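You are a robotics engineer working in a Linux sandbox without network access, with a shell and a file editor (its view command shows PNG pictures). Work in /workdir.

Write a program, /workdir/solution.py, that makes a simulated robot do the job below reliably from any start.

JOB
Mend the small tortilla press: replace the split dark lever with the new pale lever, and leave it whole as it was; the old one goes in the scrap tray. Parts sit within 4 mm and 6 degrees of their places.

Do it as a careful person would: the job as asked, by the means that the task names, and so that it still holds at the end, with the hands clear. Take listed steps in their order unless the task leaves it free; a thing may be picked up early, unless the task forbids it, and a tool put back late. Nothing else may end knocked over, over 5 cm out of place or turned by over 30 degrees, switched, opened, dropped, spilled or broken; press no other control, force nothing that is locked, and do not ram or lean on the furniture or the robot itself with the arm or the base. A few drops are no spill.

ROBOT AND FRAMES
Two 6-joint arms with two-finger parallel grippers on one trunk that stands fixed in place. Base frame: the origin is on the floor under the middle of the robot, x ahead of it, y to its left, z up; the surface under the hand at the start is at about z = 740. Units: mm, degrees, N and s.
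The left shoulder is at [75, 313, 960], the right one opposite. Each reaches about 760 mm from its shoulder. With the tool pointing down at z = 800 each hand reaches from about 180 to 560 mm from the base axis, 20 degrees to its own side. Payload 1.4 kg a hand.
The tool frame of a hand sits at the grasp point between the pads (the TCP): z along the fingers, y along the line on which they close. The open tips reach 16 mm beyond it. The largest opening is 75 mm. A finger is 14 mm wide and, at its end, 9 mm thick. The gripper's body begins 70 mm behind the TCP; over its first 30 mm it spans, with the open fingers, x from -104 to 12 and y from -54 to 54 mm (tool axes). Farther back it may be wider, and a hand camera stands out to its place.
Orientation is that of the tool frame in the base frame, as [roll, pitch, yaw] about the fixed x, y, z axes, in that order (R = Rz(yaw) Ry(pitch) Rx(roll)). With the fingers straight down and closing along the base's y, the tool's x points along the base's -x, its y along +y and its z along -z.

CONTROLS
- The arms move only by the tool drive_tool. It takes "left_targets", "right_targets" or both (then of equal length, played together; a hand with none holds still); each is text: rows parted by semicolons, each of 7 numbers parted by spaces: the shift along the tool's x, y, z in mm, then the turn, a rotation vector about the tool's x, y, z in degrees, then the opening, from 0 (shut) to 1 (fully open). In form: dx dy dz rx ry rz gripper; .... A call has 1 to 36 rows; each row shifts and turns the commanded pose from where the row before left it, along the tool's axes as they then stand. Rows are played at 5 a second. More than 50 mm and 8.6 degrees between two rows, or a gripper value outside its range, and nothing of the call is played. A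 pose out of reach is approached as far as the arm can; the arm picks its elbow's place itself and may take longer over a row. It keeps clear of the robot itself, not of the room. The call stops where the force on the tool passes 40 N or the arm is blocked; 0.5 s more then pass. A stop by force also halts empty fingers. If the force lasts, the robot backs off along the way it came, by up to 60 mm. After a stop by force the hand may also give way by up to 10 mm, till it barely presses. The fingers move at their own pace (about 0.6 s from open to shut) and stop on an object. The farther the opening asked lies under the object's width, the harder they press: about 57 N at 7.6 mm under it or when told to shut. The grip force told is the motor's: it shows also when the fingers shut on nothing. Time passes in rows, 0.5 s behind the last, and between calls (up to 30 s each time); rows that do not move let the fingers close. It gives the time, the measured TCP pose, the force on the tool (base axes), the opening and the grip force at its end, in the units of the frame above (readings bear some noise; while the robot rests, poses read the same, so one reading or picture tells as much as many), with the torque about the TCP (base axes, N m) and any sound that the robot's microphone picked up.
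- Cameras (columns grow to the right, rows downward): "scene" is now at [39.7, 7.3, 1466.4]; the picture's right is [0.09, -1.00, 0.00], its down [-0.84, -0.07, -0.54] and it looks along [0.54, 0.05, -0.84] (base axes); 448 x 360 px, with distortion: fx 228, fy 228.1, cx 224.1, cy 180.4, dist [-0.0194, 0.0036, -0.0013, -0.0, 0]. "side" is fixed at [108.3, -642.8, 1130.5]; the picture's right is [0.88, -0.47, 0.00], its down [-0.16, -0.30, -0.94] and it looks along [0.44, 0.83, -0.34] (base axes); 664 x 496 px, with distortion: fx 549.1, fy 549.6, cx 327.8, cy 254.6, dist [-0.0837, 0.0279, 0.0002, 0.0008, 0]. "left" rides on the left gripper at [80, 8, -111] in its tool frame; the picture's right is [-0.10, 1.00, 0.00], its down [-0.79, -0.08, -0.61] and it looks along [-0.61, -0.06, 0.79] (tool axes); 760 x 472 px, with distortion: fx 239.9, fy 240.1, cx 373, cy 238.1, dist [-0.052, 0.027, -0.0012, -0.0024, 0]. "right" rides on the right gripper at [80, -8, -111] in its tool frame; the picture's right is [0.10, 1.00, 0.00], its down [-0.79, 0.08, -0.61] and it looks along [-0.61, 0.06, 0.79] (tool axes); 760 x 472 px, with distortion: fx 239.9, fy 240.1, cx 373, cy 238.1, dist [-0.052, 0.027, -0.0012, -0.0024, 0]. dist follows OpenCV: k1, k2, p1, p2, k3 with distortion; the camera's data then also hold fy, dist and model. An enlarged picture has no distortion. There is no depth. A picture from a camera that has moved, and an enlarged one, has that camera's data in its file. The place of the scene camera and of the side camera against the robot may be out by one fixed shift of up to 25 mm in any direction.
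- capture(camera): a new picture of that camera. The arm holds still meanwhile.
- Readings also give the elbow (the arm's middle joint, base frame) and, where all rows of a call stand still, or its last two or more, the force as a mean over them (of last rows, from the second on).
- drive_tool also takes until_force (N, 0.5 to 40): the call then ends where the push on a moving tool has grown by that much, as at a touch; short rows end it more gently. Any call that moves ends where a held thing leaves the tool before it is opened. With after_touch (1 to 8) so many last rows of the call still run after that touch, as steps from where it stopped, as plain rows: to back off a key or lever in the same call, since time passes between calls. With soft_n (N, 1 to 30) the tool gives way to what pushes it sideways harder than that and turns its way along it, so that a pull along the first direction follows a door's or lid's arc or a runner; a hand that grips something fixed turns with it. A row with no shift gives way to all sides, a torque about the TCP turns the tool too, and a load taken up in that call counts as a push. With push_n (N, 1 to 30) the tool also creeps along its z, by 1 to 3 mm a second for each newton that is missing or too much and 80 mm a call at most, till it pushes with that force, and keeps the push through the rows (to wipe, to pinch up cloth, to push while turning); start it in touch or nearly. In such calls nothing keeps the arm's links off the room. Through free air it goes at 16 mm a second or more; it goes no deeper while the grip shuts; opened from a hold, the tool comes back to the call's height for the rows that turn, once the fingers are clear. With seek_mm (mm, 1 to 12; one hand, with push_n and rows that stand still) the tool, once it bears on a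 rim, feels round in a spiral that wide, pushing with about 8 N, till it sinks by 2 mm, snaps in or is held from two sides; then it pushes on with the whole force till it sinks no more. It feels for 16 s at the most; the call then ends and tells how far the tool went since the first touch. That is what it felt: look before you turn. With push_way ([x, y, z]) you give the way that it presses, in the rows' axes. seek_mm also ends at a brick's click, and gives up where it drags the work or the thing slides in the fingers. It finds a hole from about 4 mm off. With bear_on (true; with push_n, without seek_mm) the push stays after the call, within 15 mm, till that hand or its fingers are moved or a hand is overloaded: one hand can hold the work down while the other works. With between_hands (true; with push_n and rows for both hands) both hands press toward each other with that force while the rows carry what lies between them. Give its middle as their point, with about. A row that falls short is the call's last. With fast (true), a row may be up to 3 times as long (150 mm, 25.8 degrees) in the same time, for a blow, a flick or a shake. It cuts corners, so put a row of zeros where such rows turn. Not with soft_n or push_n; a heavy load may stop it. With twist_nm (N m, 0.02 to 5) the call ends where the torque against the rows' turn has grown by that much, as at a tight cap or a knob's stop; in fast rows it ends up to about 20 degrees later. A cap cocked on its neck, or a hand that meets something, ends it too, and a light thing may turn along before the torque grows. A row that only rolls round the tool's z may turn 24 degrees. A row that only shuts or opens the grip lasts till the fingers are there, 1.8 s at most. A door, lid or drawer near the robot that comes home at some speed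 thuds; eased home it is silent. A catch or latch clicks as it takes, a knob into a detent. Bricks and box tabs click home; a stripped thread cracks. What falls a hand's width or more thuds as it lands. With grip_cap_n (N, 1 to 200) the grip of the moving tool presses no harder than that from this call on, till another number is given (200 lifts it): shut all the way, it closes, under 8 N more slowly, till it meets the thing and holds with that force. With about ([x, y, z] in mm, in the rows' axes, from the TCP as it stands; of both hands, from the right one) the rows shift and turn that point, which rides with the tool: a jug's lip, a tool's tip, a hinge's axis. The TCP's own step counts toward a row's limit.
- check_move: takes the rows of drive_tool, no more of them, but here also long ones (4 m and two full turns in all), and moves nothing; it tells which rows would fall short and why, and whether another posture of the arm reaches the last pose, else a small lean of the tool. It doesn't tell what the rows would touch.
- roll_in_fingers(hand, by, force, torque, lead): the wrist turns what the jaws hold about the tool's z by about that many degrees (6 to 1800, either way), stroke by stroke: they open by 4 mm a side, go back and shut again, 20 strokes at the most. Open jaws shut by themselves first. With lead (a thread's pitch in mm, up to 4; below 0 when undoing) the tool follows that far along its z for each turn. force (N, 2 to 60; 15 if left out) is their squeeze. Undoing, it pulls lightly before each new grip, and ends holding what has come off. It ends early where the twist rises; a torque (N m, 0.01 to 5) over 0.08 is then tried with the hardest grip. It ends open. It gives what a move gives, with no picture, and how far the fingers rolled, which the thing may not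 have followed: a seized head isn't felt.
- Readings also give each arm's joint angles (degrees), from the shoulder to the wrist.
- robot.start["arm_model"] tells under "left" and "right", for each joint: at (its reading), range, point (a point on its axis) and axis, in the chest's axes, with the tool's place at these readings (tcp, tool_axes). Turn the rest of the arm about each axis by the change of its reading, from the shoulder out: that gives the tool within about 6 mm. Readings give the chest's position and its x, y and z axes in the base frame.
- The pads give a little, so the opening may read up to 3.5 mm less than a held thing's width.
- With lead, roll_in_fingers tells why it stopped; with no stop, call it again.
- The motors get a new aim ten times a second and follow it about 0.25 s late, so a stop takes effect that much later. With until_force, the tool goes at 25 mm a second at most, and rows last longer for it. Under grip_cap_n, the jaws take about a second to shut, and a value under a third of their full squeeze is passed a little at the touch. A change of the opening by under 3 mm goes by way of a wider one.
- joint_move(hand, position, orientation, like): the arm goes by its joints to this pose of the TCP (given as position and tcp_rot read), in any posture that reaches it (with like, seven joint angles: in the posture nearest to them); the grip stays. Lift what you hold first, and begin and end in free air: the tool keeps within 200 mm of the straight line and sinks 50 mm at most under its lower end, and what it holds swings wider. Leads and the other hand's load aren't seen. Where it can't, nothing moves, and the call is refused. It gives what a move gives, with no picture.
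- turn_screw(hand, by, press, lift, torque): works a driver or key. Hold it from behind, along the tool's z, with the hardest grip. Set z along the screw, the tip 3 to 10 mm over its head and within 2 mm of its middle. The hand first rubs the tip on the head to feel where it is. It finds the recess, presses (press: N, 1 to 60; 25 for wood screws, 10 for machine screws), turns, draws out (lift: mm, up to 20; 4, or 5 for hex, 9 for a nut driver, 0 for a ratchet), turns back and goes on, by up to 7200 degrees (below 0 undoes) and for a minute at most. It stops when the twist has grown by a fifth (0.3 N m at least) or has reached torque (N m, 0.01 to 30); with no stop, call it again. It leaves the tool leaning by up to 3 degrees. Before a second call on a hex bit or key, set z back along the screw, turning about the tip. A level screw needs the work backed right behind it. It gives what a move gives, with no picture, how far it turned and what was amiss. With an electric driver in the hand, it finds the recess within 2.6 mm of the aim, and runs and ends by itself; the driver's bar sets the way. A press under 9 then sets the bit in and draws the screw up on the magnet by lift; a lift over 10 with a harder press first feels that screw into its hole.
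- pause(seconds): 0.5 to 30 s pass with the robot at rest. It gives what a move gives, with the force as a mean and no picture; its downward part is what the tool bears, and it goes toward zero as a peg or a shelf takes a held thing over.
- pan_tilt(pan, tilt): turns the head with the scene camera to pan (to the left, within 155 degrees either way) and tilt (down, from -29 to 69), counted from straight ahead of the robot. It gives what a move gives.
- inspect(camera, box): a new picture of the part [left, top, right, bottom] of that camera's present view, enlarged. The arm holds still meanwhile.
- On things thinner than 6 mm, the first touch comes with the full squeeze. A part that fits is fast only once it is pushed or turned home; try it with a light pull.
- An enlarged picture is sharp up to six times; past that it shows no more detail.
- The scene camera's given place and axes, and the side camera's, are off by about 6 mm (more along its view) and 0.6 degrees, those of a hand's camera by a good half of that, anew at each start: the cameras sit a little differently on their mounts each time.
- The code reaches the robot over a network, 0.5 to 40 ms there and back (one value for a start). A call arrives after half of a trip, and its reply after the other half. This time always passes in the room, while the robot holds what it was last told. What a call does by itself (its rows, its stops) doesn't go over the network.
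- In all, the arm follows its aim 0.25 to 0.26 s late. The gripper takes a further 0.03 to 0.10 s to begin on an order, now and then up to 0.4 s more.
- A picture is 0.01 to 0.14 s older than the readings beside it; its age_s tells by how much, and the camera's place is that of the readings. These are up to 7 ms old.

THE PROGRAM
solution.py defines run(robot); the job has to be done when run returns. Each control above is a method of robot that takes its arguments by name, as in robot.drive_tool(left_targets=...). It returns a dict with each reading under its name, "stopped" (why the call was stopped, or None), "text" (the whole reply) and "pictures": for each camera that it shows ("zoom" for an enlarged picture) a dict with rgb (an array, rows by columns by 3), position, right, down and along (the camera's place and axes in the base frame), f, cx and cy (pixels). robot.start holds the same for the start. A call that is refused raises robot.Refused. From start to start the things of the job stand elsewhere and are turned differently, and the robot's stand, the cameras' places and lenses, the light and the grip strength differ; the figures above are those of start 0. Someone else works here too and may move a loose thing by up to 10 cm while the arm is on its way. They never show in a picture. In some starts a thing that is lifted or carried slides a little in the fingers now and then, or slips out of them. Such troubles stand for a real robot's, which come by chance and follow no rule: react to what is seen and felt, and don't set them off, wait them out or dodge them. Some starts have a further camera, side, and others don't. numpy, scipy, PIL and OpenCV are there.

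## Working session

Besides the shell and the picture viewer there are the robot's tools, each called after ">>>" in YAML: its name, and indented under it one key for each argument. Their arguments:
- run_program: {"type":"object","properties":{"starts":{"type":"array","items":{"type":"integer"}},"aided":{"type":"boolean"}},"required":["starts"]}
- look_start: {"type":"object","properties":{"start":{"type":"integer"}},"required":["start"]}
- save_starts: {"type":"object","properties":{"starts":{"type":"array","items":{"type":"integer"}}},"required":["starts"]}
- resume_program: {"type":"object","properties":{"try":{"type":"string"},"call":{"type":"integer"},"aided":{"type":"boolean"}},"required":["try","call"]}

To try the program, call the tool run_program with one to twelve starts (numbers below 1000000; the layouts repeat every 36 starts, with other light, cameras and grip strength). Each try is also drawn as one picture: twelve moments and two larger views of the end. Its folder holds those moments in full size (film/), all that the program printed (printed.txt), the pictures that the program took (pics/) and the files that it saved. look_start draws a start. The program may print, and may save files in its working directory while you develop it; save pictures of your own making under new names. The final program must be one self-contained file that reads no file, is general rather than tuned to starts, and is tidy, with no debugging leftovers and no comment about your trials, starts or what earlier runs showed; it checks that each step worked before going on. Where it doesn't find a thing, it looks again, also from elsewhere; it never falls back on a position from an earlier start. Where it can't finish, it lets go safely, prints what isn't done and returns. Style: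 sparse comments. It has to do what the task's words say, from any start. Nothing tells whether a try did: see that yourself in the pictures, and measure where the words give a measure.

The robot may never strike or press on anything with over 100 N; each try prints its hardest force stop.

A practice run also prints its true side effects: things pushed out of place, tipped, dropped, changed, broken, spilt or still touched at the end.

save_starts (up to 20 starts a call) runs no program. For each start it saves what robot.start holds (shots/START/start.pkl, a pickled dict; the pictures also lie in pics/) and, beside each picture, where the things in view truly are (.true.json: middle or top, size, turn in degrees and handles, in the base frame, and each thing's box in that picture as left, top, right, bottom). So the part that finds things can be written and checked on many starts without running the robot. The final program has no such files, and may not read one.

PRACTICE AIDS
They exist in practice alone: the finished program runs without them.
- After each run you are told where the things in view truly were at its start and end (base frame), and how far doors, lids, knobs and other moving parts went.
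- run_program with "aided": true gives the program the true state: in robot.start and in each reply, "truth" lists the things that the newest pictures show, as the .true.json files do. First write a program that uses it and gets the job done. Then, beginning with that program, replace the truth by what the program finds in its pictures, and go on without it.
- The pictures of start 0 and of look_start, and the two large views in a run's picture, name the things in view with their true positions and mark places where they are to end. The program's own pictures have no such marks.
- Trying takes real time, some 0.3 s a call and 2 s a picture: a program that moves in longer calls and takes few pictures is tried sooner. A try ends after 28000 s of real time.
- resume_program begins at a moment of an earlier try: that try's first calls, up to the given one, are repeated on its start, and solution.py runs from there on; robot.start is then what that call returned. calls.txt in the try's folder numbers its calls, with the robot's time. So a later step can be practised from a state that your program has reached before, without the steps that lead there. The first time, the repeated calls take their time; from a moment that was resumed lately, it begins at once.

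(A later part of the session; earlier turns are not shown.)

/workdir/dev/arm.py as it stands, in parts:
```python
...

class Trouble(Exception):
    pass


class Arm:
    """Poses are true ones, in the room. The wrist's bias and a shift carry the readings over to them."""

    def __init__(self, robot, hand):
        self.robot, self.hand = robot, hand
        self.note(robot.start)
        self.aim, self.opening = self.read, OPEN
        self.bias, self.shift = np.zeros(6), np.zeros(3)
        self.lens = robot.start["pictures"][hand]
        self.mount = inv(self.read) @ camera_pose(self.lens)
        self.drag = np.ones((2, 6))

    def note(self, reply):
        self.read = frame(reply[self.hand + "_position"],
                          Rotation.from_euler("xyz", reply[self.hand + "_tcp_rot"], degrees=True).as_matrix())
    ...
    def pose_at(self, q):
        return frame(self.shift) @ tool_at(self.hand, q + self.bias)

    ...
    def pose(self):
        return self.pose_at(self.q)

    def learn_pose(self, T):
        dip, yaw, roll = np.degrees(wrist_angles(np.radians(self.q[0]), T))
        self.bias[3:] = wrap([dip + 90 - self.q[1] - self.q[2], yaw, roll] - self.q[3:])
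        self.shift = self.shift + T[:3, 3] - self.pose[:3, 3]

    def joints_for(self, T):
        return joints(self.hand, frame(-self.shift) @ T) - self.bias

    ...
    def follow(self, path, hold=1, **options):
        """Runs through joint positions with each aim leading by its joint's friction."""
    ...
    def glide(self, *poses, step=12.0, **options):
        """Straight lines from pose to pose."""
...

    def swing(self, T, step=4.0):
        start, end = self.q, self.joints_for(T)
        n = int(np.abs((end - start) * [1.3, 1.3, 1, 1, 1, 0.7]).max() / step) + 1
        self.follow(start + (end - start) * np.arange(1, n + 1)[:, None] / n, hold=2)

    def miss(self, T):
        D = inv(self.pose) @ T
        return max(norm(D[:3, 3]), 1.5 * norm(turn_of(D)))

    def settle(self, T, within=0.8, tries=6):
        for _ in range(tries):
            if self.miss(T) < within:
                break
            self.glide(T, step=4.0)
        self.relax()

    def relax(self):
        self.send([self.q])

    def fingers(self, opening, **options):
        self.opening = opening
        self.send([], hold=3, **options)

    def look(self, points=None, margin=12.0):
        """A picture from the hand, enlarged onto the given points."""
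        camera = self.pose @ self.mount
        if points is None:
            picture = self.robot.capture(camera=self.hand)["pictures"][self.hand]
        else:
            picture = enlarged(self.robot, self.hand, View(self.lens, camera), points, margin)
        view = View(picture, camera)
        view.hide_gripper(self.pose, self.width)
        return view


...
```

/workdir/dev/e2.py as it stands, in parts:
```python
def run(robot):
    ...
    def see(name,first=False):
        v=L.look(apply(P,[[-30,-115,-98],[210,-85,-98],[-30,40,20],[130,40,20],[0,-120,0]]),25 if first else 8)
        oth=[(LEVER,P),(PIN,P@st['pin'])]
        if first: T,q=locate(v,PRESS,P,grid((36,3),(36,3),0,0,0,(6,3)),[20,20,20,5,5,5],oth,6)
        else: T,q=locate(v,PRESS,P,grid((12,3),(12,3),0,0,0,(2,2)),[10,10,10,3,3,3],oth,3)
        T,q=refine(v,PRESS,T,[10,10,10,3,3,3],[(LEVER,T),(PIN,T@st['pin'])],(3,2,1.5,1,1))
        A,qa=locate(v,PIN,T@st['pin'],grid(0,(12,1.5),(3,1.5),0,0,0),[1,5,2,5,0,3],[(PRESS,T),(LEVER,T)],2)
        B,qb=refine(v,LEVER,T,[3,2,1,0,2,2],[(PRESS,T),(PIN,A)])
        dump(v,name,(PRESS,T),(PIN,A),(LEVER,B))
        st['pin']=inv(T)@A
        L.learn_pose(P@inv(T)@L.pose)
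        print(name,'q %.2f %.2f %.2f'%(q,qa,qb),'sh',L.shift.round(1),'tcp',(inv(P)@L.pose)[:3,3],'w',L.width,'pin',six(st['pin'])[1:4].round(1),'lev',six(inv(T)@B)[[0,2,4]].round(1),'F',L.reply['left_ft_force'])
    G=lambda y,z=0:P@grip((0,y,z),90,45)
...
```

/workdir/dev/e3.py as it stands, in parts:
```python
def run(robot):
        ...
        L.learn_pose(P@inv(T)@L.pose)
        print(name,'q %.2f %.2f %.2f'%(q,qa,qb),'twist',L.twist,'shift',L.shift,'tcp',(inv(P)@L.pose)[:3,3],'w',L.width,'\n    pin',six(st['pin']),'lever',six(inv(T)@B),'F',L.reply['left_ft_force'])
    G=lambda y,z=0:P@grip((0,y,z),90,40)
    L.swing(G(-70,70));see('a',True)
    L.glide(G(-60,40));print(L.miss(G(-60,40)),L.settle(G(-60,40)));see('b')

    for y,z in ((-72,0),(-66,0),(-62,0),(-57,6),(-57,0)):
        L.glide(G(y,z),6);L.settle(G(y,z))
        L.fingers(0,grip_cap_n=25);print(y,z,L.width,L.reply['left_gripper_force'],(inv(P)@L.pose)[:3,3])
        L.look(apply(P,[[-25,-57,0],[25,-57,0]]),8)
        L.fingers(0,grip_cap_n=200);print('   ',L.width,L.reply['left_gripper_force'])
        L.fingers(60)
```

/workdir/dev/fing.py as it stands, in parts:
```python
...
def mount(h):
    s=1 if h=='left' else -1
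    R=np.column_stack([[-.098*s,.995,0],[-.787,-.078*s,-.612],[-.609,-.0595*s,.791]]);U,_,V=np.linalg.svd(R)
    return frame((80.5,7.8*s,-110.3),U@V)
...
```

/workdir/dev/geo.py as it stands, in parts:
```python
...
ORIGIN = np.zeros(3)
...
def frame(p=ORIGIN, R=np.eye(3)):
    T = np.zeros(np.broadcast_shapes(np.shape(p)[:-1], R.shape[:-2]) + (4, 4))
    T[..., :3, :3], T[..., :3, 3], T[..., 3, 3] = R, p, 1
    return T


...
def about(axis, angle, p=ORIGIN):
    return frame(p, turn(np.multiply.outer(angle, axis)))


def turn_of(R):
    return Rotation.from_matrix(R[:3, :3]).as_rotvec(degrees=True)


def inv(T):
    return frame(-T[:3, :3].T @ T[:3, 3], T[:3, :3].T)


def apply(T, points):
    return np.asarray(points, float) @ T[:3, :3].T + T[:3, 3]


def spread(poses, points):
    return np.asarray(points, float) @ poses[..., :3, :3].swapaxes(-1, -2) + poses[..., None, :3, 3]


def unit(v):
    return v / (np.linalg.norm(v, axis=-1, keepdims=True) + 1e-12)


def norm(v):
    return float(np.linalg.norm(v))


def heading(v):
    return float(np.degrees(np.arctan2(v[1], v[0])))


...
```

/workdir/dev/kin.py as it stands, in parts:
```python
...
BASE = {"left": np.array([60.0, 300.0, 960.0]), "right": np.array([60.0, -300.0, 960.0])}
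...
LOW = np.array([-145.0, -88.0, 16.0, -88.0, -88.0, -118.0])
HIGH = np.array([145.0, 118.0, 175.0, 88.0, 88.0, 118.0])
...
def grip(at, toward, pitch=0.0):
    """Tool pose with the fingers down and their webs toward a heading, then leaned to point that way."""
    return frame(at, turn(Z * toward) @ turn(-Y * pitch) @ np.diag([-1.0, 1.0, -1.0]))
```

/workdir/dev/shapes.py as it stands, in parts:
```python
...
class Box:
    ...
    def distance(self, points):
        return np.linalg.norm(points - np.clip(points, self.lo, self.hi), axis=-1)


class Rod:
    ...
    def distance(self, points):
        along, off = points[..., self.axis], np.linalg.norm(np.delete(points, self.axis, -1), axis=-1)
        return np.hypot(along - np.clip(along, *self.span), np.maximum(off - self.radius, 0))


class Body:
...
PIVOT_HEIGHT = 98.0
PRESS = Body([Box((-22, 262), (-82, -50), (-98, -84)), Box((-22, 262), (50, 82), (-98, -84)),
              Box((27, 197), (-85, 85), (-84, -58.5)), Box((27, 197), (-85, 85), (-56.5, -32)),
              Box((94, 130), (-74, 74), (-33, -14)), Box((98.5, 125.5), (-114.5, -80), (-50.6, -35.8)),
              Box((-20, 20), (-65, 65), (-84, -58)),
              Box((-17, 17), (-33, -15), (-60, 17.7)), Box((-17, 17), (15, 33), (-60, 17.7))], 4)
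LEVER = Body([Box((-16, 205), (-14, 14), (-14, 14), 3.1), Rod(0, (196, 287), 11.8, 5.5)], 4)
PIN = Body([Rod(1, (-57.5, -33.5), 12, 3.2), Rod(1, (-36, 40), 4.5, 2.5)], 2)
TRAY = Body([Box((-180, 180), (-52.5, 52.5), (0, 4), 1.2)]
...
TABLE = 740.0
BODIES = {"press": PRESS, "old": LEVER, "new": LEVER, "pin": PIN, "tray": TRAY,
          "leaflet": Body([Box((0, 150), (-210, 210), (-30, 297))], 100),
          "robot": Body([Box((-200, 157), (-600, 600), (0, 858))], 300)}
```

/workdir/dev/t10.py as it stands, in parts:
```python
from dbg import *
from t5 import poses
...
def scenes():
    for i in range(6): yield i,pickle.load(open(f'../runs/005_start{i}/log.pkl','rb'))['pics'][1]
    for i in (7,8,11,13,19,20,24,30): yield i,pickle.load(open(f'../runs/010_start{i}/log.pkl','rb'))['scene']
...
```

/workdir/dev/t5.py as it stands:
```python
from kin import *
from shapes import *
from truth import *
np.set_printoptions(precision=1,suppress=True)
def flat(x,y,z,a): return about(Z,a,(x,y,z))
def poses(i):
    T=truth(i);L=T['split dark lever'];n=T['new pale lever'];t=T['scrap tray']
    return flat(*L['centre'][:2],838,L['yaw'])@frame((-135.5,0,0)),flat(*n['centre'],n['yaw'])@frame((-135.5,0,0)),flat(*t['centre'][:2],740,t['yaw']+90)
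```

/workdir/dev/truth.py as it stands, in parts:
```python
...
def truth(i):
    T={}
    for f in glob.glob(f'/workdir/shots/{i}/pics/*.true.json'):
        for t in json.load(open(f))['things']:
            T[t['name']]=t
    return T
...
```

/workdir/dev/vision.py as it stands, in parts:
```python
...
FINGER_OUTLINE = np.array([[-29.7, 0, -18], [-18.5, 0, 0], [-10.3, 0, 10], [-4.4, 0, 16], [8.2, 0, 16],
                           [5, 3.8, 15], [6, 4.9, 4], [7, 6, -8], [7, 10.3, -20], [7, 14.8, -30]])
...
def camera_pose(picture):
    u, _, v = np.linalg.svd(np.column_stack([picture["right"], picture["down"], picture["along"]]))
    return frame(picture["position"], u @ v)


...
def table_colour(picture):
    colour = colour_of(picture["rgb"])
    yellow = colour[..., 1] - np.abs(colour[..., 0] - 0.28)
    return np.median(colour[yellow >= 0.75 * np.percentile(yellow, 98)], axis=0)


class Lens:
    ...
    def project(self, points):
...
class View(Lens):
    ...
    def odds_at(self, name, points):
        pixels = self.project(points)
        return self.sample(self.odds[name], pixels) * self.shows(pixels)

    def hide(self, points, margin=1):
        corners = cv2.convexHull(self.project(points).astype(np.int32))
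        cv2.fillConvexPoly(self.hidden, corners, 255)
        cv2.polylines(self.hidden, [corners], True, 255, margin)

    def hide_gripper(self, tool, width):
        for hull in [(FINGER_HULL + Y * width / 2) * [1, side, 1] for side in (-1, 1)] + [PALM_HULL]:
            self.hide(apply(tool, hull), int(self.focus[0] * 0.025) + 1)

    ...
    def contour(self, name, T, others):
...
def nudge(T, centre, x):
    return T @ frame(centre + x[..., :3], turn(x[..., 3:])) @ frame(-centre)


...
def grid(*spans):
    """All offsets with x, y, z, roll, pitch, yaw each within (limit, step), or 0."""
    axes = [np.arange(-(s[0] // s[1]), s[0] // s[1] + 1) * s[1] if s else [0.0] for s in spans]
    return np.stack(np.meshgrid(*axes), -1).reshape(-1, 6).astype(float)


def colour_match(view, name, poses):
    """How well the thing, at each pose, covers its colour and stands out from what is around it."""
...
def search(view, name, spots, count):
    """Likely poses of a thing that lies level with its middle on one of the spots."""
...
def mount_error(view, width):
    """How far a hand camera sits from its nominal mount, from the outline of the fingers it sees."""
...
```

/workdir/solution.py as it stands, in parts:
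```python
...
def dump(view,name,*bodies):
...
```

View /tmp/m.png

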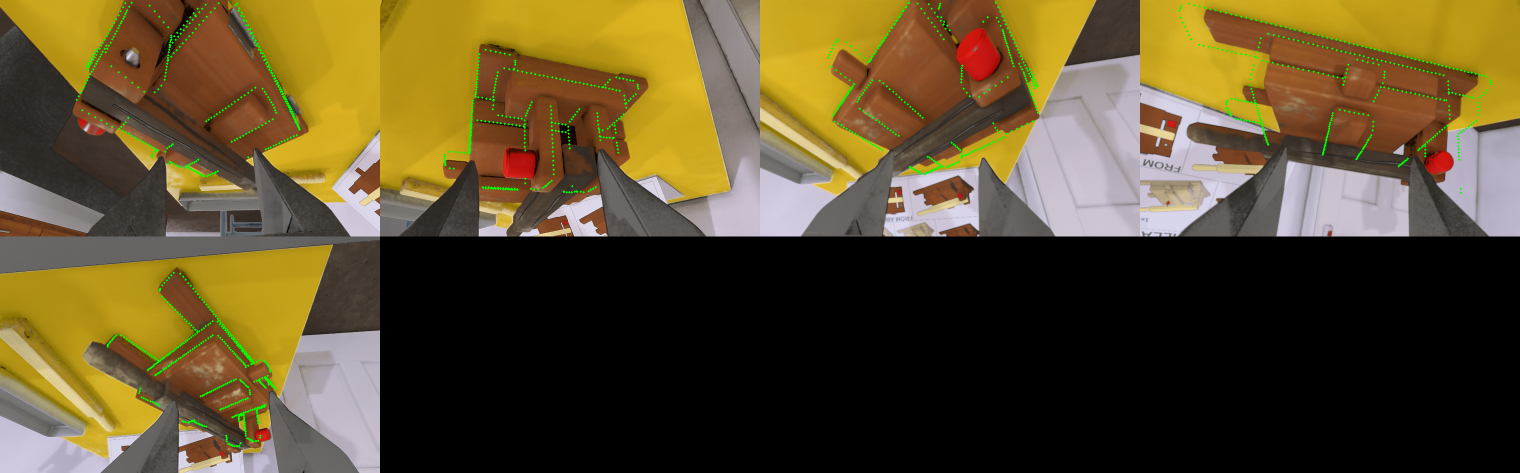

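```bash
cd /workdir/dev; python3 - <<'E'
s=open('shapes.py').read()
s=s.replace('''          "robot": Body(''','''          "table": Body([Box((0, 1000), (-800, 800), (0, TABLE))], 300),
          "robot": Body(''')
open('shapes.py','w').write(s)
s=open('arm.py').read()
s=s.replace('''class Trouble(Exception):
    pass
''','''class Trouble(Exception):
    pass


def gripper_balls(width):
    """Balls (x, y, z, radius) that fill the gripper, the two fingertips first."""
    finger = np.array([[0, 4, 10, 7], [-25, 8, -5, 8], [-42, 9, -24, 13], [0, 7, -14, 9], [-6, 10, -46, 15],
                       [-58, 8, -52, 15]]) + [0, width / 2, 0, 0]
    half = np.vstack([finger, [[x, 36, -88, 23] for x in (-86, -46, -6)]])
    both = np.stack([half, half * [1, -1, 1, 1]], 1).reshape(-1, 4)
    return np.vstack([both, [[45, 0, -108, 16], [84, 0, -117, 24], [-44, 0, -145, 42]]])
''')
s=s.replace('''        self.drag = np.ones((2, 6))
''','''        self.drag = np.ones((2, 6))
        self.table_colour = None
        self.load, self.hold = None, None
''')
a=s.index('    def swing(');b=s.index('    def miss(')
s=s[:a]+'''    def swing(self, corners, step=4.0):
        """Straight lines in the joints from corner to corner."""
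        path = []
        for a, b in zip([self.q, *corners], corners):
            n = int(np.ceil(np.abs((b - a) * JOINT_PACE).max() / step))
            path.extend(np.linspace(a, b, n + 1)[1:])
        self.follow(np.array(path + [corners[-1]]), hold=2)

'''+s[b:]
s=s.replace("\n\n\nclass Trouble","\nJOINT_PACE = np.array([1.3, 1.3, 1.0, 1.0, 1.0, 0.7])\n\n\nclass Trouble")
a=s.index('    def look(')
s=s[:a]+'''    def balls(self):
        balls = gripper_balls(self.opening if self.load is None else self.width)
        if self.load is None:
            return balls
        return np.vstack([balls, np.c_[apply(self.hold, LEVER_SPINE), np.full(len(LEVER_SPINE), 16)]])

    def look(self, points=None, margin=12.0):
        """A picture from the hand, enlarged onto the points if some are given."""
        camera = self.pose @ self.mount
        if points is None:
            picture = self.robot.capture(camera=self.hand)["pictures"][self.hand]
        else:
            box = Lens(self.lens, camera).box(points, margin)
            picture = self.robot.inspect(camera=self.hand, box=box)["pictures"]["zoom"]
        if self.table_colour is None:
            self.table_colour = table_colour(picture)
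        view = View(picture, camera, self.table_colour)
        view.hide_gripper(self.pose, self.width)
        return view

    def learn_mount(self):
        box = Lens(self.lens, self.mount).box(np.vstack([FINGER_OUTLINE + Y * s * self.width / 2 for s in (-1, 1)]), 18)
        picture = self.robot.inspect(camera=self.hand, box=box)["pictures"]["zoom"]
        error, share = mount_error(View(picture, self.mount, ORIGIN), self.width)
        if share < 0.5:
            raise Trouble(f"the {self.hand} camera doesn't show its fingers")
        self.mount = frame(error) @ self.mount
'''
open('arm.py','w').write(s)
s=open('shapes.py').read()
s=s.replace("PIN = Body(","LEVER_SPINE = np.outer(np.linspace(-4, 275, 15), X)\nBALANCE = 121.0\nPIN = Body(")
open('shapes.py','w').write(s)
E
cat > room.py <<'E'
from arm import *


# ---------------------------------------------------------------- the room

WORDS = {"press": "press", "tray": "scrap tray", "old": "dark lever", "new": "pale lever", "pin": "pin"}
HEIGHT = {"press": TABLE + PIVOT_HEIGHT, "tray": TABLE, "old": TABLE + 14, "new": TABLE + 14}
REGION = np.stack(np.meshgrid(np.arange(150.0, 800, 5), np.arange(-460.0, 440, 5), [TABLE], indexing="ij"), -1)[:, :, 0]


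def levelled(name, T, height, eye):
    """The pose laid level at that height, with its middle on the same line of sight."""
    middle = BODIES[name].middle
    ray = apply(T, middle) - eye
    return about(Z, heading(T[:, 0]), eye + ray * (height + middle[2] - eye[2]) / ray[2]) @ frame(-middle)


class Room:
    """Where things are, as last seen."""

    def __init__(self, robot):
        self.robot = robot
        self.at = {"robot": frame(), "table": frame()}
        robot.pan_tilt(pan=0, tilt=60)
        self.lens = self.table_colour = self.top = None

    def things(self):
        return {name: T for name, T in self.at.items() if name in WORDS}

    def clearance(self, poses, balls, without=()):
        points = spread(poses, balls[:, :3])
        gaps = [BODIES[name].distance(apply(inv(T), points)) for name, T in self.at.items() if name not in without]
        return (np.min(gaps, 0) - balls[:, 3]).min(-1)

    def inside_table(self, points):
        """How far each point is within the table's edge."""
        inward = unit(np.roll(self.top, -1, 0) - self.top)[:, ::-1] * [-1, 1]
        return ((points[..., None, :2] - self.top) * inward).sum(-1).min(-1)

    def on_press(self, name):
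        return inv(self.at["press"]) @ self.at[name]

    def in_slot(self, name):
        return name in self.at and bool((np.abs(self.on_press(name)[:3, 3]) < [25, 8, 15]).all())

    def in_tray(self, name):
        ends = apply(inv(self.at["tray"]) @ self.at[name], LEVER_SPINE[[0, -1]])
        return bool((np.abs(ends) < [178, 50, 32]).all())

    def move(self, name, T):
        if name == "press" and name in self.at:
            for rider in ["pin"] + [lever for lever in ("old", "new") if self.in_slot(lever)]:
                self.at[rider] = T @ self.on_press(rider)
        self.at[name] = T

    def look(self, points, margin):
        if self.lens is None:
            self.lens = self.robot.capture(camera="scene")["pictures"]["scene"]
        box = Lens(self.lens, camera_pose(self.lens)).box(points, margin)
        picture = self.robot.inspect(camera="scene", box=box)["pictures"]["zoom"]
        if self.table_colour is None:
            self.table_colour = table_colour(picture)
        return View(picture, camera_pose(picture), self.table_colour)

    def find_table(self, view):
        bare = cv2.morphologyEx(np.uint8(view.odds_at("table", REGION) > 0.6), cv2.MORPH_OPEN, np.ones((3, 3))) > 0
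        wide = bare.sum(1) > 44
        if not wide.any():
            raise Trouble("the table isn't to be seen")
        bare[:wide.argmax()] = False
        self.top = cv2.convexHull(REGION[bare][:, :2].astype(np.float32))[:, 0].astype(float)
        white = (view.odds_at("leaflet", REGION) > 0.7) & (self.inside_table(REGION) > 15)
        white = cv2.morphologyEx(np.uint8(white), cv2.MORPH_OPEN, np.ones((1, 25))) > 0
        foot = REGION[white.argmax(0), np.arange(white.shape[1]), :2][white.any(0)]
        if len(foot) > 30:
            dx, dy, x, y = cv2.fitLine(foot.astype(np.float32), cv2.DIST_L1, 0, 0.01, 0.01)[:, 0]
            middle = (foot[0, 1] + foot[-1, 1]) / 2
            self.at["leaflet"] = (about(Z, -np.degrees(np.arctan(dx / dy)), (x + (middle - y) * dx / dy, middle, TABLE))
                                  @ about(Y, 25))

    def hunt(self, view, name, near=None):
        """Looks for a thing anywhere on the table, or within reach of a pose."""
        middle = BODIES[name].middle
        spots = REGION[::2, ::2].reshape(-1, 3) + Z * (HEIGHT[name] + middle[2] - TABLE)
        spots = spots[self.inside_table(spots) > 0]
        if near is not None:
            spots = spots[np.linalg.norm(spots - apply(near, middle), axis=1) < 150]
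        fits = []
        for T in search(view, name, spots, 6):
            others = {"old": T, "pin": T} if name == "press" else {n: at for n, at in self.things().items() if n == "press"}
            T, share = locate(view, name, T, grid((12, 3), (9, 3), 0, 0, 0, (4, 2)), [15, 15, 10, 0.5, 0.5, 4], others, 1)
            fits.append((T, share, colour_match(view, name, T[None])[0]))
        T, share, match = max(fits, key=lambda fit: fit[1] + fit[2])
        if share < 0.4 or match < 0.35:
            raise Trouble(f"the {WORDS[name]} isn't to be seen")
        return levelled(name, T, HEIGHT[name], view.pose[:3, 3])

    def survey(self):
        view = self.look(REGION[[0, 0, -1, -1], [0, -1, 0, -1]] + X * 10, 0)
        if self.top is None:
            self.find_table(view)
        view.hide([[x, y, TABLE] for x in (0, self.top[:, 0].min()) for y in (-700, 700)])
        self.move("press", self.hunt(view, "press"))
        self.at.setdefault("pin", self.at["press"])
        self.at["tray"] = self.hunt(view, "tray")
        for name in ("old", "new"):
            if view.odds_at(name, apply(self.at["press"], LEVER_SPINE + Z * 10)).mean() < 0.5:
                self.at[name] = self.hunt(view, name)
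            elif not self.in_slot(name):
                self.at[name] = self.at["press"]
E
cat > plan.py <<'E'
from room import *


# ---------------------------------------------------------------- planning

def lever_grips():
    """Tool poses in the lever's frame, and what each costs."""
    poses, costs = [], []
    for x in (62, 80, 120, 160):
        for toward in (0, 180):
            for pitch in (0, 10, 17, 24, 30, 35, 40, 45):
                T = grip((x, 0, 8), toward, pitch)
                if LEVER.distance(apply(T, [84, 0, -117])) > 29:
                    poses.append(T)
                    costs.append(abs(x - BALANCE) / 50 + abs(pitch - 20) / 40 + max(pitch - 30, 0) / 8)
    return np.array(poses), np.array(costs)


GRIPS, GRIP_COST = lever_grips()
SHOWS_HOLE_END = GRIPS[:, 0, 3] < 70
AJAR = 54.0


def grip_costs(room, arm, name, places):
    """For each place of the lever and each grip, how awkward it is; infinite where it can't be done."""
    tools = places[:, None] @ GRIPS
    leeway = np.minimum(arm.leeway(tools), arm.leeway(frame(Z * 40) @ tools) + 4)
    gap = np.zeros(leeway.shape)
    gap[leeway > 6] = room.clearance(tools[leeway > 6], gripper_balls(AJAR), (name, "table"))
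    cost = GRIP_COST + np.maximum(22 - leeway, 0) ** 2 / 60 + np.maximum(16 - gap, 0) ** 2 / 100
    return np.where((leeway > 6) & (gap > 2), cost, np.inf)


def free_places(room, name):
    """Places on the table where the lever could be laid, and how cramped each is."""
    spots = REGION[::3, ::4].reshape(-1, 3) + Z * 14
    spots = spots[(room.inside_table(spots) > 30) & (room.clearance(frame(spots), np.zeros((1, 4)), (name, "table")) > 26)]
    places = (about(Z, np.arange(0, 360, 10.0), spots[:, None]) @ frame(-X * BALANCE)).reshape(-1, 4, 4)
    support = room.inside_table(spread(places, LEVER_SPINE[[2, 10]])).min(1)
    places, support = places[support > 16], support[support > 16]
    column = np.vstack([np.c_[LEVER_SPINE + Z * up, np.full(len(LEVER_SPINE), 14)] for up in (0, 42, 84)])
    gap = room.clearance(places, column, (name, "table"))
    cramped = np.maximum(45 - gap, 0) ** 2 / 250 + np.maximum(45 - support, 0) ** 2 / 300
    return places[gap > 12], cramped[gap > 12]


def plan_move(room, arms, name, goals, extra):
    """The arm, grip and place for the lever's next move: to a goal, or to where a new grip can take it there."""
    take = np.array([grip_costs(room, arm, name, room.at[name][None]) for arm in arms])
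    give = np.array([grip_costs(room, arm, name, goals) + extra for arm in arms])
    cost, places = take + give, goals
    if cost.min() > 5:
        stops, cramped = free_places(room, name)
        there = np.array([grip_costs(room, arm, name, stops) for arm in arms])
        onward = (there + give.min(1, keepdims=True)).min((0, 2))
        way = np.linalg.norm(spread(stops, LEVER_SPINE) - apply(room.at[name], LEVER_SPINE), axis=2).mean(1)
        cost = np.concatenate([cost, take + there + (onward + cramped + way / 300 + 2)[:, None]], 1)
        places = np.concatenate([goals, stops])
    if not np.isfinite(cost.min()):
        raise Trouble(f"no way found to move the {WORDS[name]}")
    a, p, g = np.unravel_index(cost.argmin(), cost.shape)
    return arms[a], GRIPS[g], places[p], p < len(goals)


def inward(arm, T):
    return unit((BASE[arm.hand] - T[:3, 3]) * [1, 1, 0])


def vantage(room, arm, T, back, up):
    """The reachable, clear pose nearest to T drawn back toward its camera's side and raised."""
    changes = grid((60, 20), (60, 20), (45, 15), 0, 0, 0)[:, :3]
    changes = changes[(changes[:, 1] >= 0) & (changes[:, 2] >= -0.35 * up)]
    poses = frame((changes + [back, 0, up]) @ [unit(T[:3, 0] * [1, 1, 0]), inward(arm, T), Z]) @ T
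    cost = (np.linalg.norm(changes * [1, 1.5, 1], axis=1) + 30 * np.maximum(6 - arm.leeway(poses), 0)
            + 20 * np.maximum(12 - room.clearance(poses, arm.balls()), 0))
    return poses[cost.argmin()]


def route(room, arm, goal):
    """Joint positions to pass so that the gripper and its load keep clear of things."""
    def detours(T):
        q = arm.joints_for(frame([up * Z + back * inward(arm, T) for up in (0, 30, 70, 120) for back in (0, 50, 120)]) @ T)
        return q[((q > LOW + 1) & (q < HIGH - 1)).all(1)]

    end = arm.joints_for(goal)
    if np.isnan(end).any():
        raise Trouble(f"a place is out of the {arm.hand} hand's reach")
    ways = np.array([[arm.q, a, b, end] for a in [arm.q, *detours(arm.pose)] for b in [end, *detours(goal)]])
    samples = np.concatenate([np.linspace(ways[:, i], ways[:, i + 1], n, axis=1) for i, n in enumerate((6, 22, 6))], 1)
    gaps = room.clearance(arm.pose_at(samples), arm.balls())
    steps = np.abs(np.diff(samples, axis=1) * JOINT_PACE).max(2)
    best = (steps * (1 + np.maximum(28 - gaps[:, 1:], 0) ** 2 / 40 + 100 * (gaps[:, 1:] < 2))).sum(1).argmin()
    if gaps[best].min() < min(2, gaps[best, 0] - 1, gaps[best, -1] - 1):
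        raise Trouble(f"no clear way for the {arm.hand} hand")
    return ways[best, 1:]
E
cat > job.py <<'E'
from plan import *


# ---------------------------------------------------------------- the job

KNOB_GRIP = grip((0, -59, 7), 90, 30)
KNOB = np.array([0.0, -45.5, 0.0])
CHEEK_HOLE = np.array([0.0, -24.0, 0.0])
DRAWN = 56.5
FORK = np.array([[x, y, z] for x in (-25, 60) for y in (-118, 45) for z in (-30, 18)])


class Job:
    def __init__(self, robot):
        self.left, self.right = self.arms = Arm(robot, "left"), Arm(robot, "right")
        self.room = Room(robot)
        self.calibrated = set()

    # ---- getting about

    def travel(self, arm, goal):
        arm.swing(route(self.room, arm, goal))

    def rise(self, arm, up):
        arm.glide(vantage(self.room, arm, arm.pose, 0, up), step=7)

    def park(self, arm):
        side = 1 if arm is self.left else -1
        rest = grip((250, side * 480, 980), side * 43, 20)
        if arm.miss(rest) > 50:
            self.travel(arm, rest)

    def take_turn(self, arm):
        self.park(self.right if arm is self.left else self.left)

    # ---- seeing

    def survey(self):
        for arm in self.arms:
            self.park(arm)
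        self.room.survey()

    def calibrate(self, arm):
        """Matches the arm's readings to the room by a look at the press."""
        room = self.room
        self.take_turn(arm)
        middle = apply(room.at["press"], [110, 0, 0])
        for swerve, back in ((0, 70), (-30, 90), (30, 50)):
            spot = grip(middle, heading(middle - BASE[arm.hand]) + swerve, 12)
            reachable = [b for b in range(back, 300, 15) if arm.leeway(frame(Z * 80 + b * inward(arm, spot)) @ spot) > 15]
            self.travel(arm, frame(Z * 80 + reachable[0] * inward(arm, spot)) @ spot)
            arm.relax()
            arm.learn_mount()
            view = arm.look()
            fits = []
            for tilt in grid(0, 0, 0, (4, 4), (4, 4), 0)[[4, 1, 3, 5, 7]]:
                T = nudge(room.at["press"], PRESS.middle, tilt)
                for offsets, count in ((grid((60, 4), (60, 4), 0, 0, 0, (9, 3)), 5), (grid((8, 2), (8, 2), 0, 0, 0, 0), 2)):
                    T, share = locate(view, "press", T, offsets, [20, 20, 20, 5, 5, 5], {"old": T, "pin": T}, count)
                fits.append((T, share))
                if share > 0.72:
                    break
            T, share = max(fits, key=lambda fit: fit[1])
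            if share > 0.62:
                arm.learn_pose(room.at["press"] @ inv(T) @ arm.pose)
                self.calibrated.add(arm)
                return
        raise Trouble(f"the {arm.hand} hand doesn't see the press")

    def in_sight(self, arm):
        return {**self.room.things(), **({arm.load: arm.pose @ arm.hold} if arm.load else {})}

    def see_load(self, arm, view):
        if not 22 < arm.width < 32:
            raise Trouble(f"the {WORDS[arm.load]} has left the fingers")
        T, share = locate(view, arm.load, arm.pose @ arm.hold, grid((30, 2), 0, (4, 4), 0, (12, 3), 0),
                          [15, 1, 3, 1, 8, 1], self.room.things(), centre=inv(arm.hold)[:3, 3])
        if share > 0.5:
            arm.hold = inv(arm.pose) @ T

    def see(self, arm, name, view=None):
        """Finds a thing again from the hand, also if it has been moved. Tells how far off it was."""
        room = self.room
        view = view or arm.look()
        if arm.load:
            self.see_load(arm, view)
        before = start = room.at[name]
        doubt = [12, 12, 8, 2, 2, 3] if name == "press" else [12, 12, 3, 0.7, 0.7, 3]
        for again in (False, True):
            if again:
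                start = room.hunt(view, name, before)
                room.move(name, start)
            T, share = locate(view, name, start, grid((24, 2), (15, 3), 0, 0, 0, (3, 1.5)), doubt, self.in_sight(arm))
            if share > 0.56 and colour_match(view, name, T[None])[0] > 0.2:
                break
        else:
            raise Trouble(f"the {WORDS[name]} isn't where it was")
        if name == "press":
            flat = about(Z, heading(T[:, 0]), (*T[:2, 3], HEIGHT[name]))
            arm.learn_pose(flat @ inv(T) @ arm.pose)
            view.pose, T = arm.pose @ arm.mount, flat
        room.move(name, T)
        return np.linalg.norm(apply(T, BODIES[name].corners) - apply(before, BODIES[name].corners), axis=1).max()

    def see_fork(self, arm, zoom=True):
        """Measures the press with its pin and the lever in its slot."""
        room = self.room
        view = arm.look(apply(room.at["press"], FORK), 25) if zoom else arm.look()
        moved = self.see(arm, "press", view)
        end_on = view.pose[2, 3] < HEIGHT["press"] + 80
        T, share = locate(view, "pin", room.at["pin"], grid(0, 0 if end_on else (12, 1.5), 0, (9, 3), 0, (4, 2)),
                          [0.3, 0.5 if end_on else 5, 0.3, 5, 0, 4], self.in_sight(arm), 2,
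                          apply(inv(room.on_press("pin")), CHEEK_HOLE))
        if share > 0.4 and view.odds_at("pin", apply(T, [KNOB]))[0] > 0.5:
            room.at["pin"] = T
        for name in filter(room.in_slot, ("old", "new")):
            T, share = locate(view, name, room.at[name], grid((14, 1), 0, 0, 0, 0, 0), [5, 1, 0.7, 0.5, 0.7, 1],
                              room.things(), 2)
            if share > 0.5:
                room.at[name] = T
        return moved

    # ---- the pin

    def pin_out(self):
        return KNOB[1] - apply(self.room.on_press("pin"), KNOB)[1]

    def look_at_pin(self):
        arm, room = self.left, self.room
        self.take_turn(arm)
        arm.opening = AJAR
        for _ in range(3):
            self.travel(arm, vantage(room, arm, room.at["press"] @ grip((0, -10 - self.pin_out() / 2, 0), 90, 15), 20, 65))
            arm.relax()
            if self.see_fork(arm, False) < 20:
                return

    def grasp_knob(self):
        arm, room = self.left, self.room
        self.travel(arm, frame(Z * 30) @ room.at["pin"] @ KNOB_GRIP)
        arm.relax()
        if self.see(arm, "press") > 15:
            raise Trouble("the press was moved")
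        arm.glide(room.at["pin"] @ KNOB_GRIP, step=6)
        for _ in range(3):
            arm.settle(room.at["pin"] @ KNOB_GRIP)
            self.see_fork(arm)
            if arm.miss(room.at["pin"] @ KNOB_GRIP) < 1.3:
                break
        arm.fingers(0, grip_cap_n=22)
        if not 20 < arm.width < 26:
            raise Trouble("the fingers missed the pin's knob")

    def slide_pin(self, stops):
        """Moves the held pin along its hole, stop by stop, and watches that the press stays put."""
        arm, room = self.left, self.room
        for out in stops:
            held = inv(arm.pose) @ room.at["pin"]
            goal = room.at["press"] @ frame(-Y * out) @ inv(held)
            arm.glide(goal, step=2.5)
            arm.settle(goal, tries=2)
            before = room.at["press"]
            now = arm.pose @ held
            room.at["pin"] = now
            moved = self.see_fork(arm)
            if moved > 6:
                raise Trouble("the pin sticks")

    def let_knob_go(self):
        self.left.fingers(34)
        self.left.fingers(AJAR)
        self.rise(self.left, 35)

    def draw_pin(self):
        self.look_at_pin()
        if self.pin_out() < DRAWN - 1:
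            self.grasp_knob()
            self.slide_pin([out for out in (15, 38) if out > self.pin_out() + 5] + [DRAWN])
            self.let_knob_go()
            self.look_at_pin()

    def drive_pin(self):
        self.look_at_pin()
        if self.lever_seated() and self.pin_out() > 1.5:
            self.grasp_knob()
            out = self.pin_out()
            self.slide_pin([out] + [stop for stop in (46, 30, 15) if stop < out - 3] + [-1])
            self.let_knob_go()
            self.look_at_pin()

    # ---- the levers

    def lever_seated(self):
        return self.room.in_slot("new") and abs(self.room.on_press("new")[0, 3]) < 2.2

    def see_lever(self, arm, name):
        return self.see_fork(arm, False) if self.room.in_slot(name) else self.see(arm, name)

    def pick(self, arm, name, hold):
        room = self.room
        self.take_turn(arm)
        arm.opening = AJAR
        self.travel(arm, vantage(room, arm, room.at[name] @ hold, max(hold[0, 3] - 50, 20), 55))
        arm.relax()
        if self.see_lever(arm, name) > 30:
            return False
        self.travel(arm, frame(Z * 32) @ room.at[name] @ hold)
        arm.relax()
        if self.see_lever(arm, name) > 15:
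            return False
        arm.glide(room.at[name] @ hold, step=7)
        arm.settle(room.at[name] @ hold, 1.0 if room.in_slot(name) else 2.0)
        arm.fingers(0, grip_cap_n=200)
        if not 23 < arm.width < 30:
            raise Trouble(f"the fingers missed the {WORDS[name]}")
        seen = inv(room.at.pop(name)) @ arm.pose
        arm.load = name
        arm.hold = inv(grip(seen[:3, 3] * [1, 0, 1], 180 * (hold[0, 0] > 0), np.degrees(np.arccos(-seen[2, 2]))))
        arm.glide(frame(Z * 40) @ arm.pose, step=5)
        self.see_load(arm, arm.look())
        return True

    def release(self, arm):
        self.room.at[arm.load] = arm.pose @ arm.hold
        arm.load = None
        arm.fingers(36)
        arm.fingers(AJAR)
        self.rise(arm, 45)

    def lay(self, arm, place):
        self.travel(arm, frame(Z * 40) @ place @ inv(arm.hold))
        self.see_load(arm, arm.look())
        goal = frame(Z * 1.5) @ place @ inv(arm.hold)
        arm.glide(frame(Z * 30) @ goal, goal, step=7)
        arm.settle(goal, 2.5, 2)
        name = arm.load
        self.release(arm)
        self.room.at[name] = place

    def scrap(self, arm, place):
        room = self.room
        within = inv(room.at["tray"]) @ place
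        for _ in range(3):
            self.travel(arm, vantage(room, arm, room.at["tray"] @ within @ inv(arm.hold), 70, 75))
            if self.see(arm, "tray") < 25:
                break
        self.lay(arm, room.at["tray"] @ within)

    def seat(self, arm):
        room = self.room

        def above(height):
            return room.at["press"] @ frame((-0.3, 0, height)) @ inv(arm.hold)

        for _ in range(3):
            self.travel(arm, vantage(room, arm, above(0), 20, 55))
            arm.relax()
            if self.see(arm, "press") < 15:
                break
        for height in (38, 22, 1.5):
            arm.glide(above(height), step=4)
            for _ in range(4):
                arm.settle(above(height), tries=3)
                self.see(arm, "press")
                off = inv(room.at["press"]) @ arm.pose @ arm.hold
                if (np.abs(off[:3, 3] - Z * height) < [1.2, 0.8, 2]).all():
                    break
            if abs(off[2, 3] - height) > 6:
                raise Trouble("the lever doesn't go between the cheeks")
        self.release(arm)

    def move_lever(self, name):
        room = self.room
        if name == "new":
            goals, extra = room.at["press"][None], 2.0 * ~SHOWS_HOLE_END
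        else:
            goals, extra = room.at["tray"] @ about(Z, [0, 180], Z * 18) @ frame(-LEVER.middle), 0
        arm, hold, place, final = plan_move(room, self.arms, name, goals, extra)
        if self.pick(arm, name, hold):
            if not final:
                self.lay(arm, place)
            elif name == "old":
                self.scrap(arm, place)
            else:
                self.seat(arm)

    # ---- the whole

    def left_to_do(self):
        return [words for words, done in (("the dark lever isn't in the scrap tray", self.room.in_tray("old")),
                                          ("the pale lever isn't in its place", self.lever_seated()),
                                          ("the pin isn't home", self.pin_out() < 1.5)) if not done]

    def step(self):
        room = self.room
        if self.lever_seated() and room.in_tray("old"):
            self.drive_pin()
        elif self.pin_out() < DRAWN - 1:
            self.draw_pin()
        else:
            self.move_lever("new" if room.in_tray("old") else "old")

    def work(self):
        self.survey()
        for arm in (self.right, self.left):
            self.calibrate(arm)
        for _ in range(12):
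            if not self.left_to_do():
                break
            self.step()
        self.survey()
        print(self.left_to_do())


def run(robot):
    Job(robot).work()
E
cat > dbg.py <<'E'
from job import *
import pickle, sys
np.set_printoptions(precision=1, suppress=True, linewidth=200)
COL={'table':(0,200,230),'new':(200,255,255),'old':(40,40,40),'press':(30,70,140),'tray':(150,150,150),'pin':(0,0,255),'leaflet':(255,200,200)}
def six(T): return np.r_[T[:3,3],turn_of(T)]
def flat(x,y,z,a): return about(Z,a,(x,y,z))
def s6(T): return ' '.join('%.1f'%v for v in six(T))
class D: n=0; view=None; im=None; log=[]; depth=0; time=0; calls=0; job=None; truth={}
def log(*a):
    D.log.append('%5.0f %3d '%(D.time,D.calls)+'  '*D.depth+' '.join(str(x) for x in a))
def flush():
    if D.view is not None: cv2.imwrite('d%03d.jpg'%D.n,D.im,[1,88])
    open('log.txt','w').write('\n'.join(D.log)+'\n')
_locate=locate
def locate(view,name,T,offsets,doubt,others,count=3,centre=None):
    R,q=_locate(view,name,T,offsets,doubt,others,count,centre)
    if view is not D.view:
        flush();D.view=view;D.n+=1;D.im=view.rgb[:,:,::-1].copy()
        D.im[view.hidden>0]=D.im[view.hidden>0]*0.8+np.array([40,0,0])
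        cv2.putText(D.im,str(D.n),(4,22),0,0.8,(0,0,255),2)
        pickle.dump(dict(png=cv2.imencode('.png',view.rgb)[1],f=view.focus[0],fy=view.focus[1],cx=view.centre[0],cy=view.centre[1],dist=view.dist,pose=view.pose,hidden=np.packbits(view.hidden>0),name=name,T=T,others=dict(others),at=dict(D.job.room.at),tc=[a.table_colour for a in D.job.arms]+[D.job.room.table_colour]),open('d%03d.pkl'%D.n,'wb'))
    m=colour_match(view,name,R[None])[0]
    if count>1 or q+m>1.1:
        p=view.contour(name,R,others)[0]
        for u in view.project(p): cv2.circle(D.im,tuple(np.round(u*8).astype(int)),7,{'press':(0,255,0),'pin':(255,255,0),'tray':(0,255,255)}.get(name,(255,0,255)),-1,cv2.LINE_AA,3)
        log('#%d'%D.n,name,'q%.2f c%.2f'%(q,m),'d',s6(inv(T)@R))
    return R,q
def traced(cls,name,post=None):
    f=getattr(cls,name)
    def g(self,*a,**k):
        if not post: log(name,*[x.hand if isinstance(x,Arm) else x for x in a if isinstance(x,(Arm,str,list))])
        D.depth+=1
        try: r=f(self,*a,**k)
        except Exception as e:
            if not getattr(e,'told',0): log('!!',name,repr(e));e.told=1
            raise
        finally: D.depth-=1
        if post: post(self,r,*a)
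        return r
    setattr(cls,name,g)
for n in 'survey calibrate look_at_pin grasp_knob slide_pin let_knob_go draw_pin drive_pin pick lay scrap seat move_lever release recover'.split():
    if hasattr(Job,n): traced(Job,n)
def _fork(j,r,arm,*a):
    m=j.room;log('fork out %.1f'%j.pin_out(),'pin',s6(m.on_press('pin')),*[n+' '+s6(m.on_press(n)) for n in ('old','new') if m.in_slot(n)],'tcp',(inv(m.at['press'])@arm.pose)[:3,3],'moved %.1f'%r)
traced(Job,'see_fork',_fork)
traced(Job,'see_load',lambda j,r,arm,v:log('hold',inv(arm.hold)[:3,3],'pitch %.1f'%np.degrees(np.arccos(-arm.hold[2,2])),'w',arm.width,'on press',s6(inv(j.room.at['press'])@arm.pose@arm.hold)))
traced(Arm,'settle',lambda a,r,T,*x:log('settle %.1f'%a.miss(T),(inv(T)@a.pose)[:3,3],'F',a.reply[a.hand+'_ft_force']))
traced(Arm,'fingers',lambda a,r,o:log('fingers',o,a.width,a.reply[a.hand+'_gripper_force']))
traced(Arm,'learn_mount',lambda a,r:log('mount',a.mount[:3,3]))
traced(Arm,'learn_pose',lambda a,r,T:log('bias',a.bias[3:],a.shift) if a not in D.job.calibrated else 0)
_plan=plan_move
def plan_move(room,arms,name,goals,extra):
    r=_plan(room,arms,name,goals,extra);g=r[1]
    log('plan',r[0].hand,'x',g[0,3],'tw',180*(g[0,0]>0),'p',round(np.degrees(np.arccos(-g[2,2]))),'from',room.at[name][:3,3],round(heading(room.at[name][:,0])),'to',r[2][:3,3],round(heading(r[2][:,0])),r[3])
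    return r
class Spy:
    def __init__(s,robot): s.r=robot
    def __getattr__(s,k):
        v=getattr(s.r,k)
        if not callable(v) or k=='Refused': return v
        def g(**a):
            r=v(**a);D.calls+=1;D.time=r.get('time',D.time)
            for t in r.get('truth',()): D.truth[t['name']]=t
            if r.get('stopped'): log('STOPPED',r['stopped'],r['text'][:300].replace('\n',' / '))
            for key in r:
                if 'sound' in key or 'heard' in key or 'micro' in key: log('SOUND',key,r[key])
            return r
        return g
_init=Job.__init__
def _i(self,robot): D.job=self;_init(self,robot)
Job.__init__=_i
_run=run
def run(robot):
    try: _run(Spy(robot))
    finally: flush()
E
cat > mk.sh <<'E'
cd /workdir/dev; python3 build.py geo.py kin.py shapes.py vision.py arm.py room.py plan.py job.py $@ && cd .. && python3 -c "import solution"
E
cat > t14.py <<'E'
from job import *
from t5 import poses
from t10 import scenes
import time
np.set_printoptions(precision=0, suppress=True, linewidth=200)
class Fake:
    def __init__(s,p,st): s.p=p;s.start=st
    def pan_tilt(s,**k): pass
    def capture(s,camera): return {'pictures':{'scene':s.p}}
    def inspect(s,**k): return {'pictures':{'zoom':s.p}}
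from truth import start
for i,p in scenes():
    t0=time.time();j=Job(Fake(p,start(i)));m=j.room;m.survey();P,N,Tr=poses(i)
    o=f'{i} {time.time()-t0:.1f}s'
    for n,T in (('press',P),('new',N),('tray',Tr)): o+=f' {n} {(apply(m.at[n],BODIES[n].middle)-apply(T,BODIES[n].middle))[:2]}'
    o+=f" {m.in_slot('old')} leaf {m.at['leaflet'][:2,3]-Tr[:2,3]} {heading(m.at['leaflet'][:,0]):.0f}"
    m.at['pin']=P@frame(-Y*56)
    for name in ('old','new'):
        for k in range(3):
            t0=time.time()
            goals, extra = (m.at["press"][None], 2.0 * ~SHOWS_HOLE_END) if name=='new' else (m.at["tray"] @ about(Z, [0, 180], Z * 18) @ frame(-LEVER.middle), 0)
            try: a,g,pl,fin=plan_move(m,j.arms,name,goals,extra)
            except Trouble as e: o+=' X';break
            o+=f' |{name} {a.hand[0]} {g[0,3]:.0f}/{180*(g[0,0]>0)}/{np.degrees(np.arccos(-g[2,2])):.0f}'+('' if fin else f' {apply(pl,X*121)[:2]} {heading(pl[:,0]):.0f} {time.time()-t0:.0f}s')
            m.at[name]=pl
            if fin: break
    print(o)
E
sed -i 's/^from dbg import \*/from vision import *\nimport pickle/' t10.py; sh mk.sh dbg.py; python3 t14.py
```

```text
0 2.3s press [ -6. -12.] new [ -6. -14.] tray [  3. -20.] True leaf [268. 282.] -0 |old r 160/180/30 |new l 120/180/30
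1 2.9s press [-11.   1.] new [-10.  -1.] tray [-1. -6.] True leaf [239. 260.] 5 |old l 120/0/24 [315. 100.] -90 2s |old r 120/180/24 |new l 62/0/24
2 2.8s press [-15.  -7.] new [-148.   -2.] tray [-47. -21.] True leaf [190. 298.] 1 |old r 120/180/24 X
3 2.2s press [-13.  11.] new [-15.  12.] tray [-4. 11.] True leaf [250. 325.] -3 |old l 160/180/30 |new l 160/0/17
4 2.9s press [ 12. -13.] new [ 14. -14.] tray [ 15. -24.] True leaf [272. 280.] -1 |old r 160/180/30 |new l 120/0/24Traceback (most recent call last):
  File "/workdir/dev/t14.py", line 16, in <module>
    o+=f" {m.in_slot('old')} leaf {m.at['leaflet'][:2,3]-Tr[:2,3]} {heading(m.at['leaflet'][:,0]):.0f}"
                                   ~~~~^^^^^^^^^^^
KeyError: 'leaflet'
```

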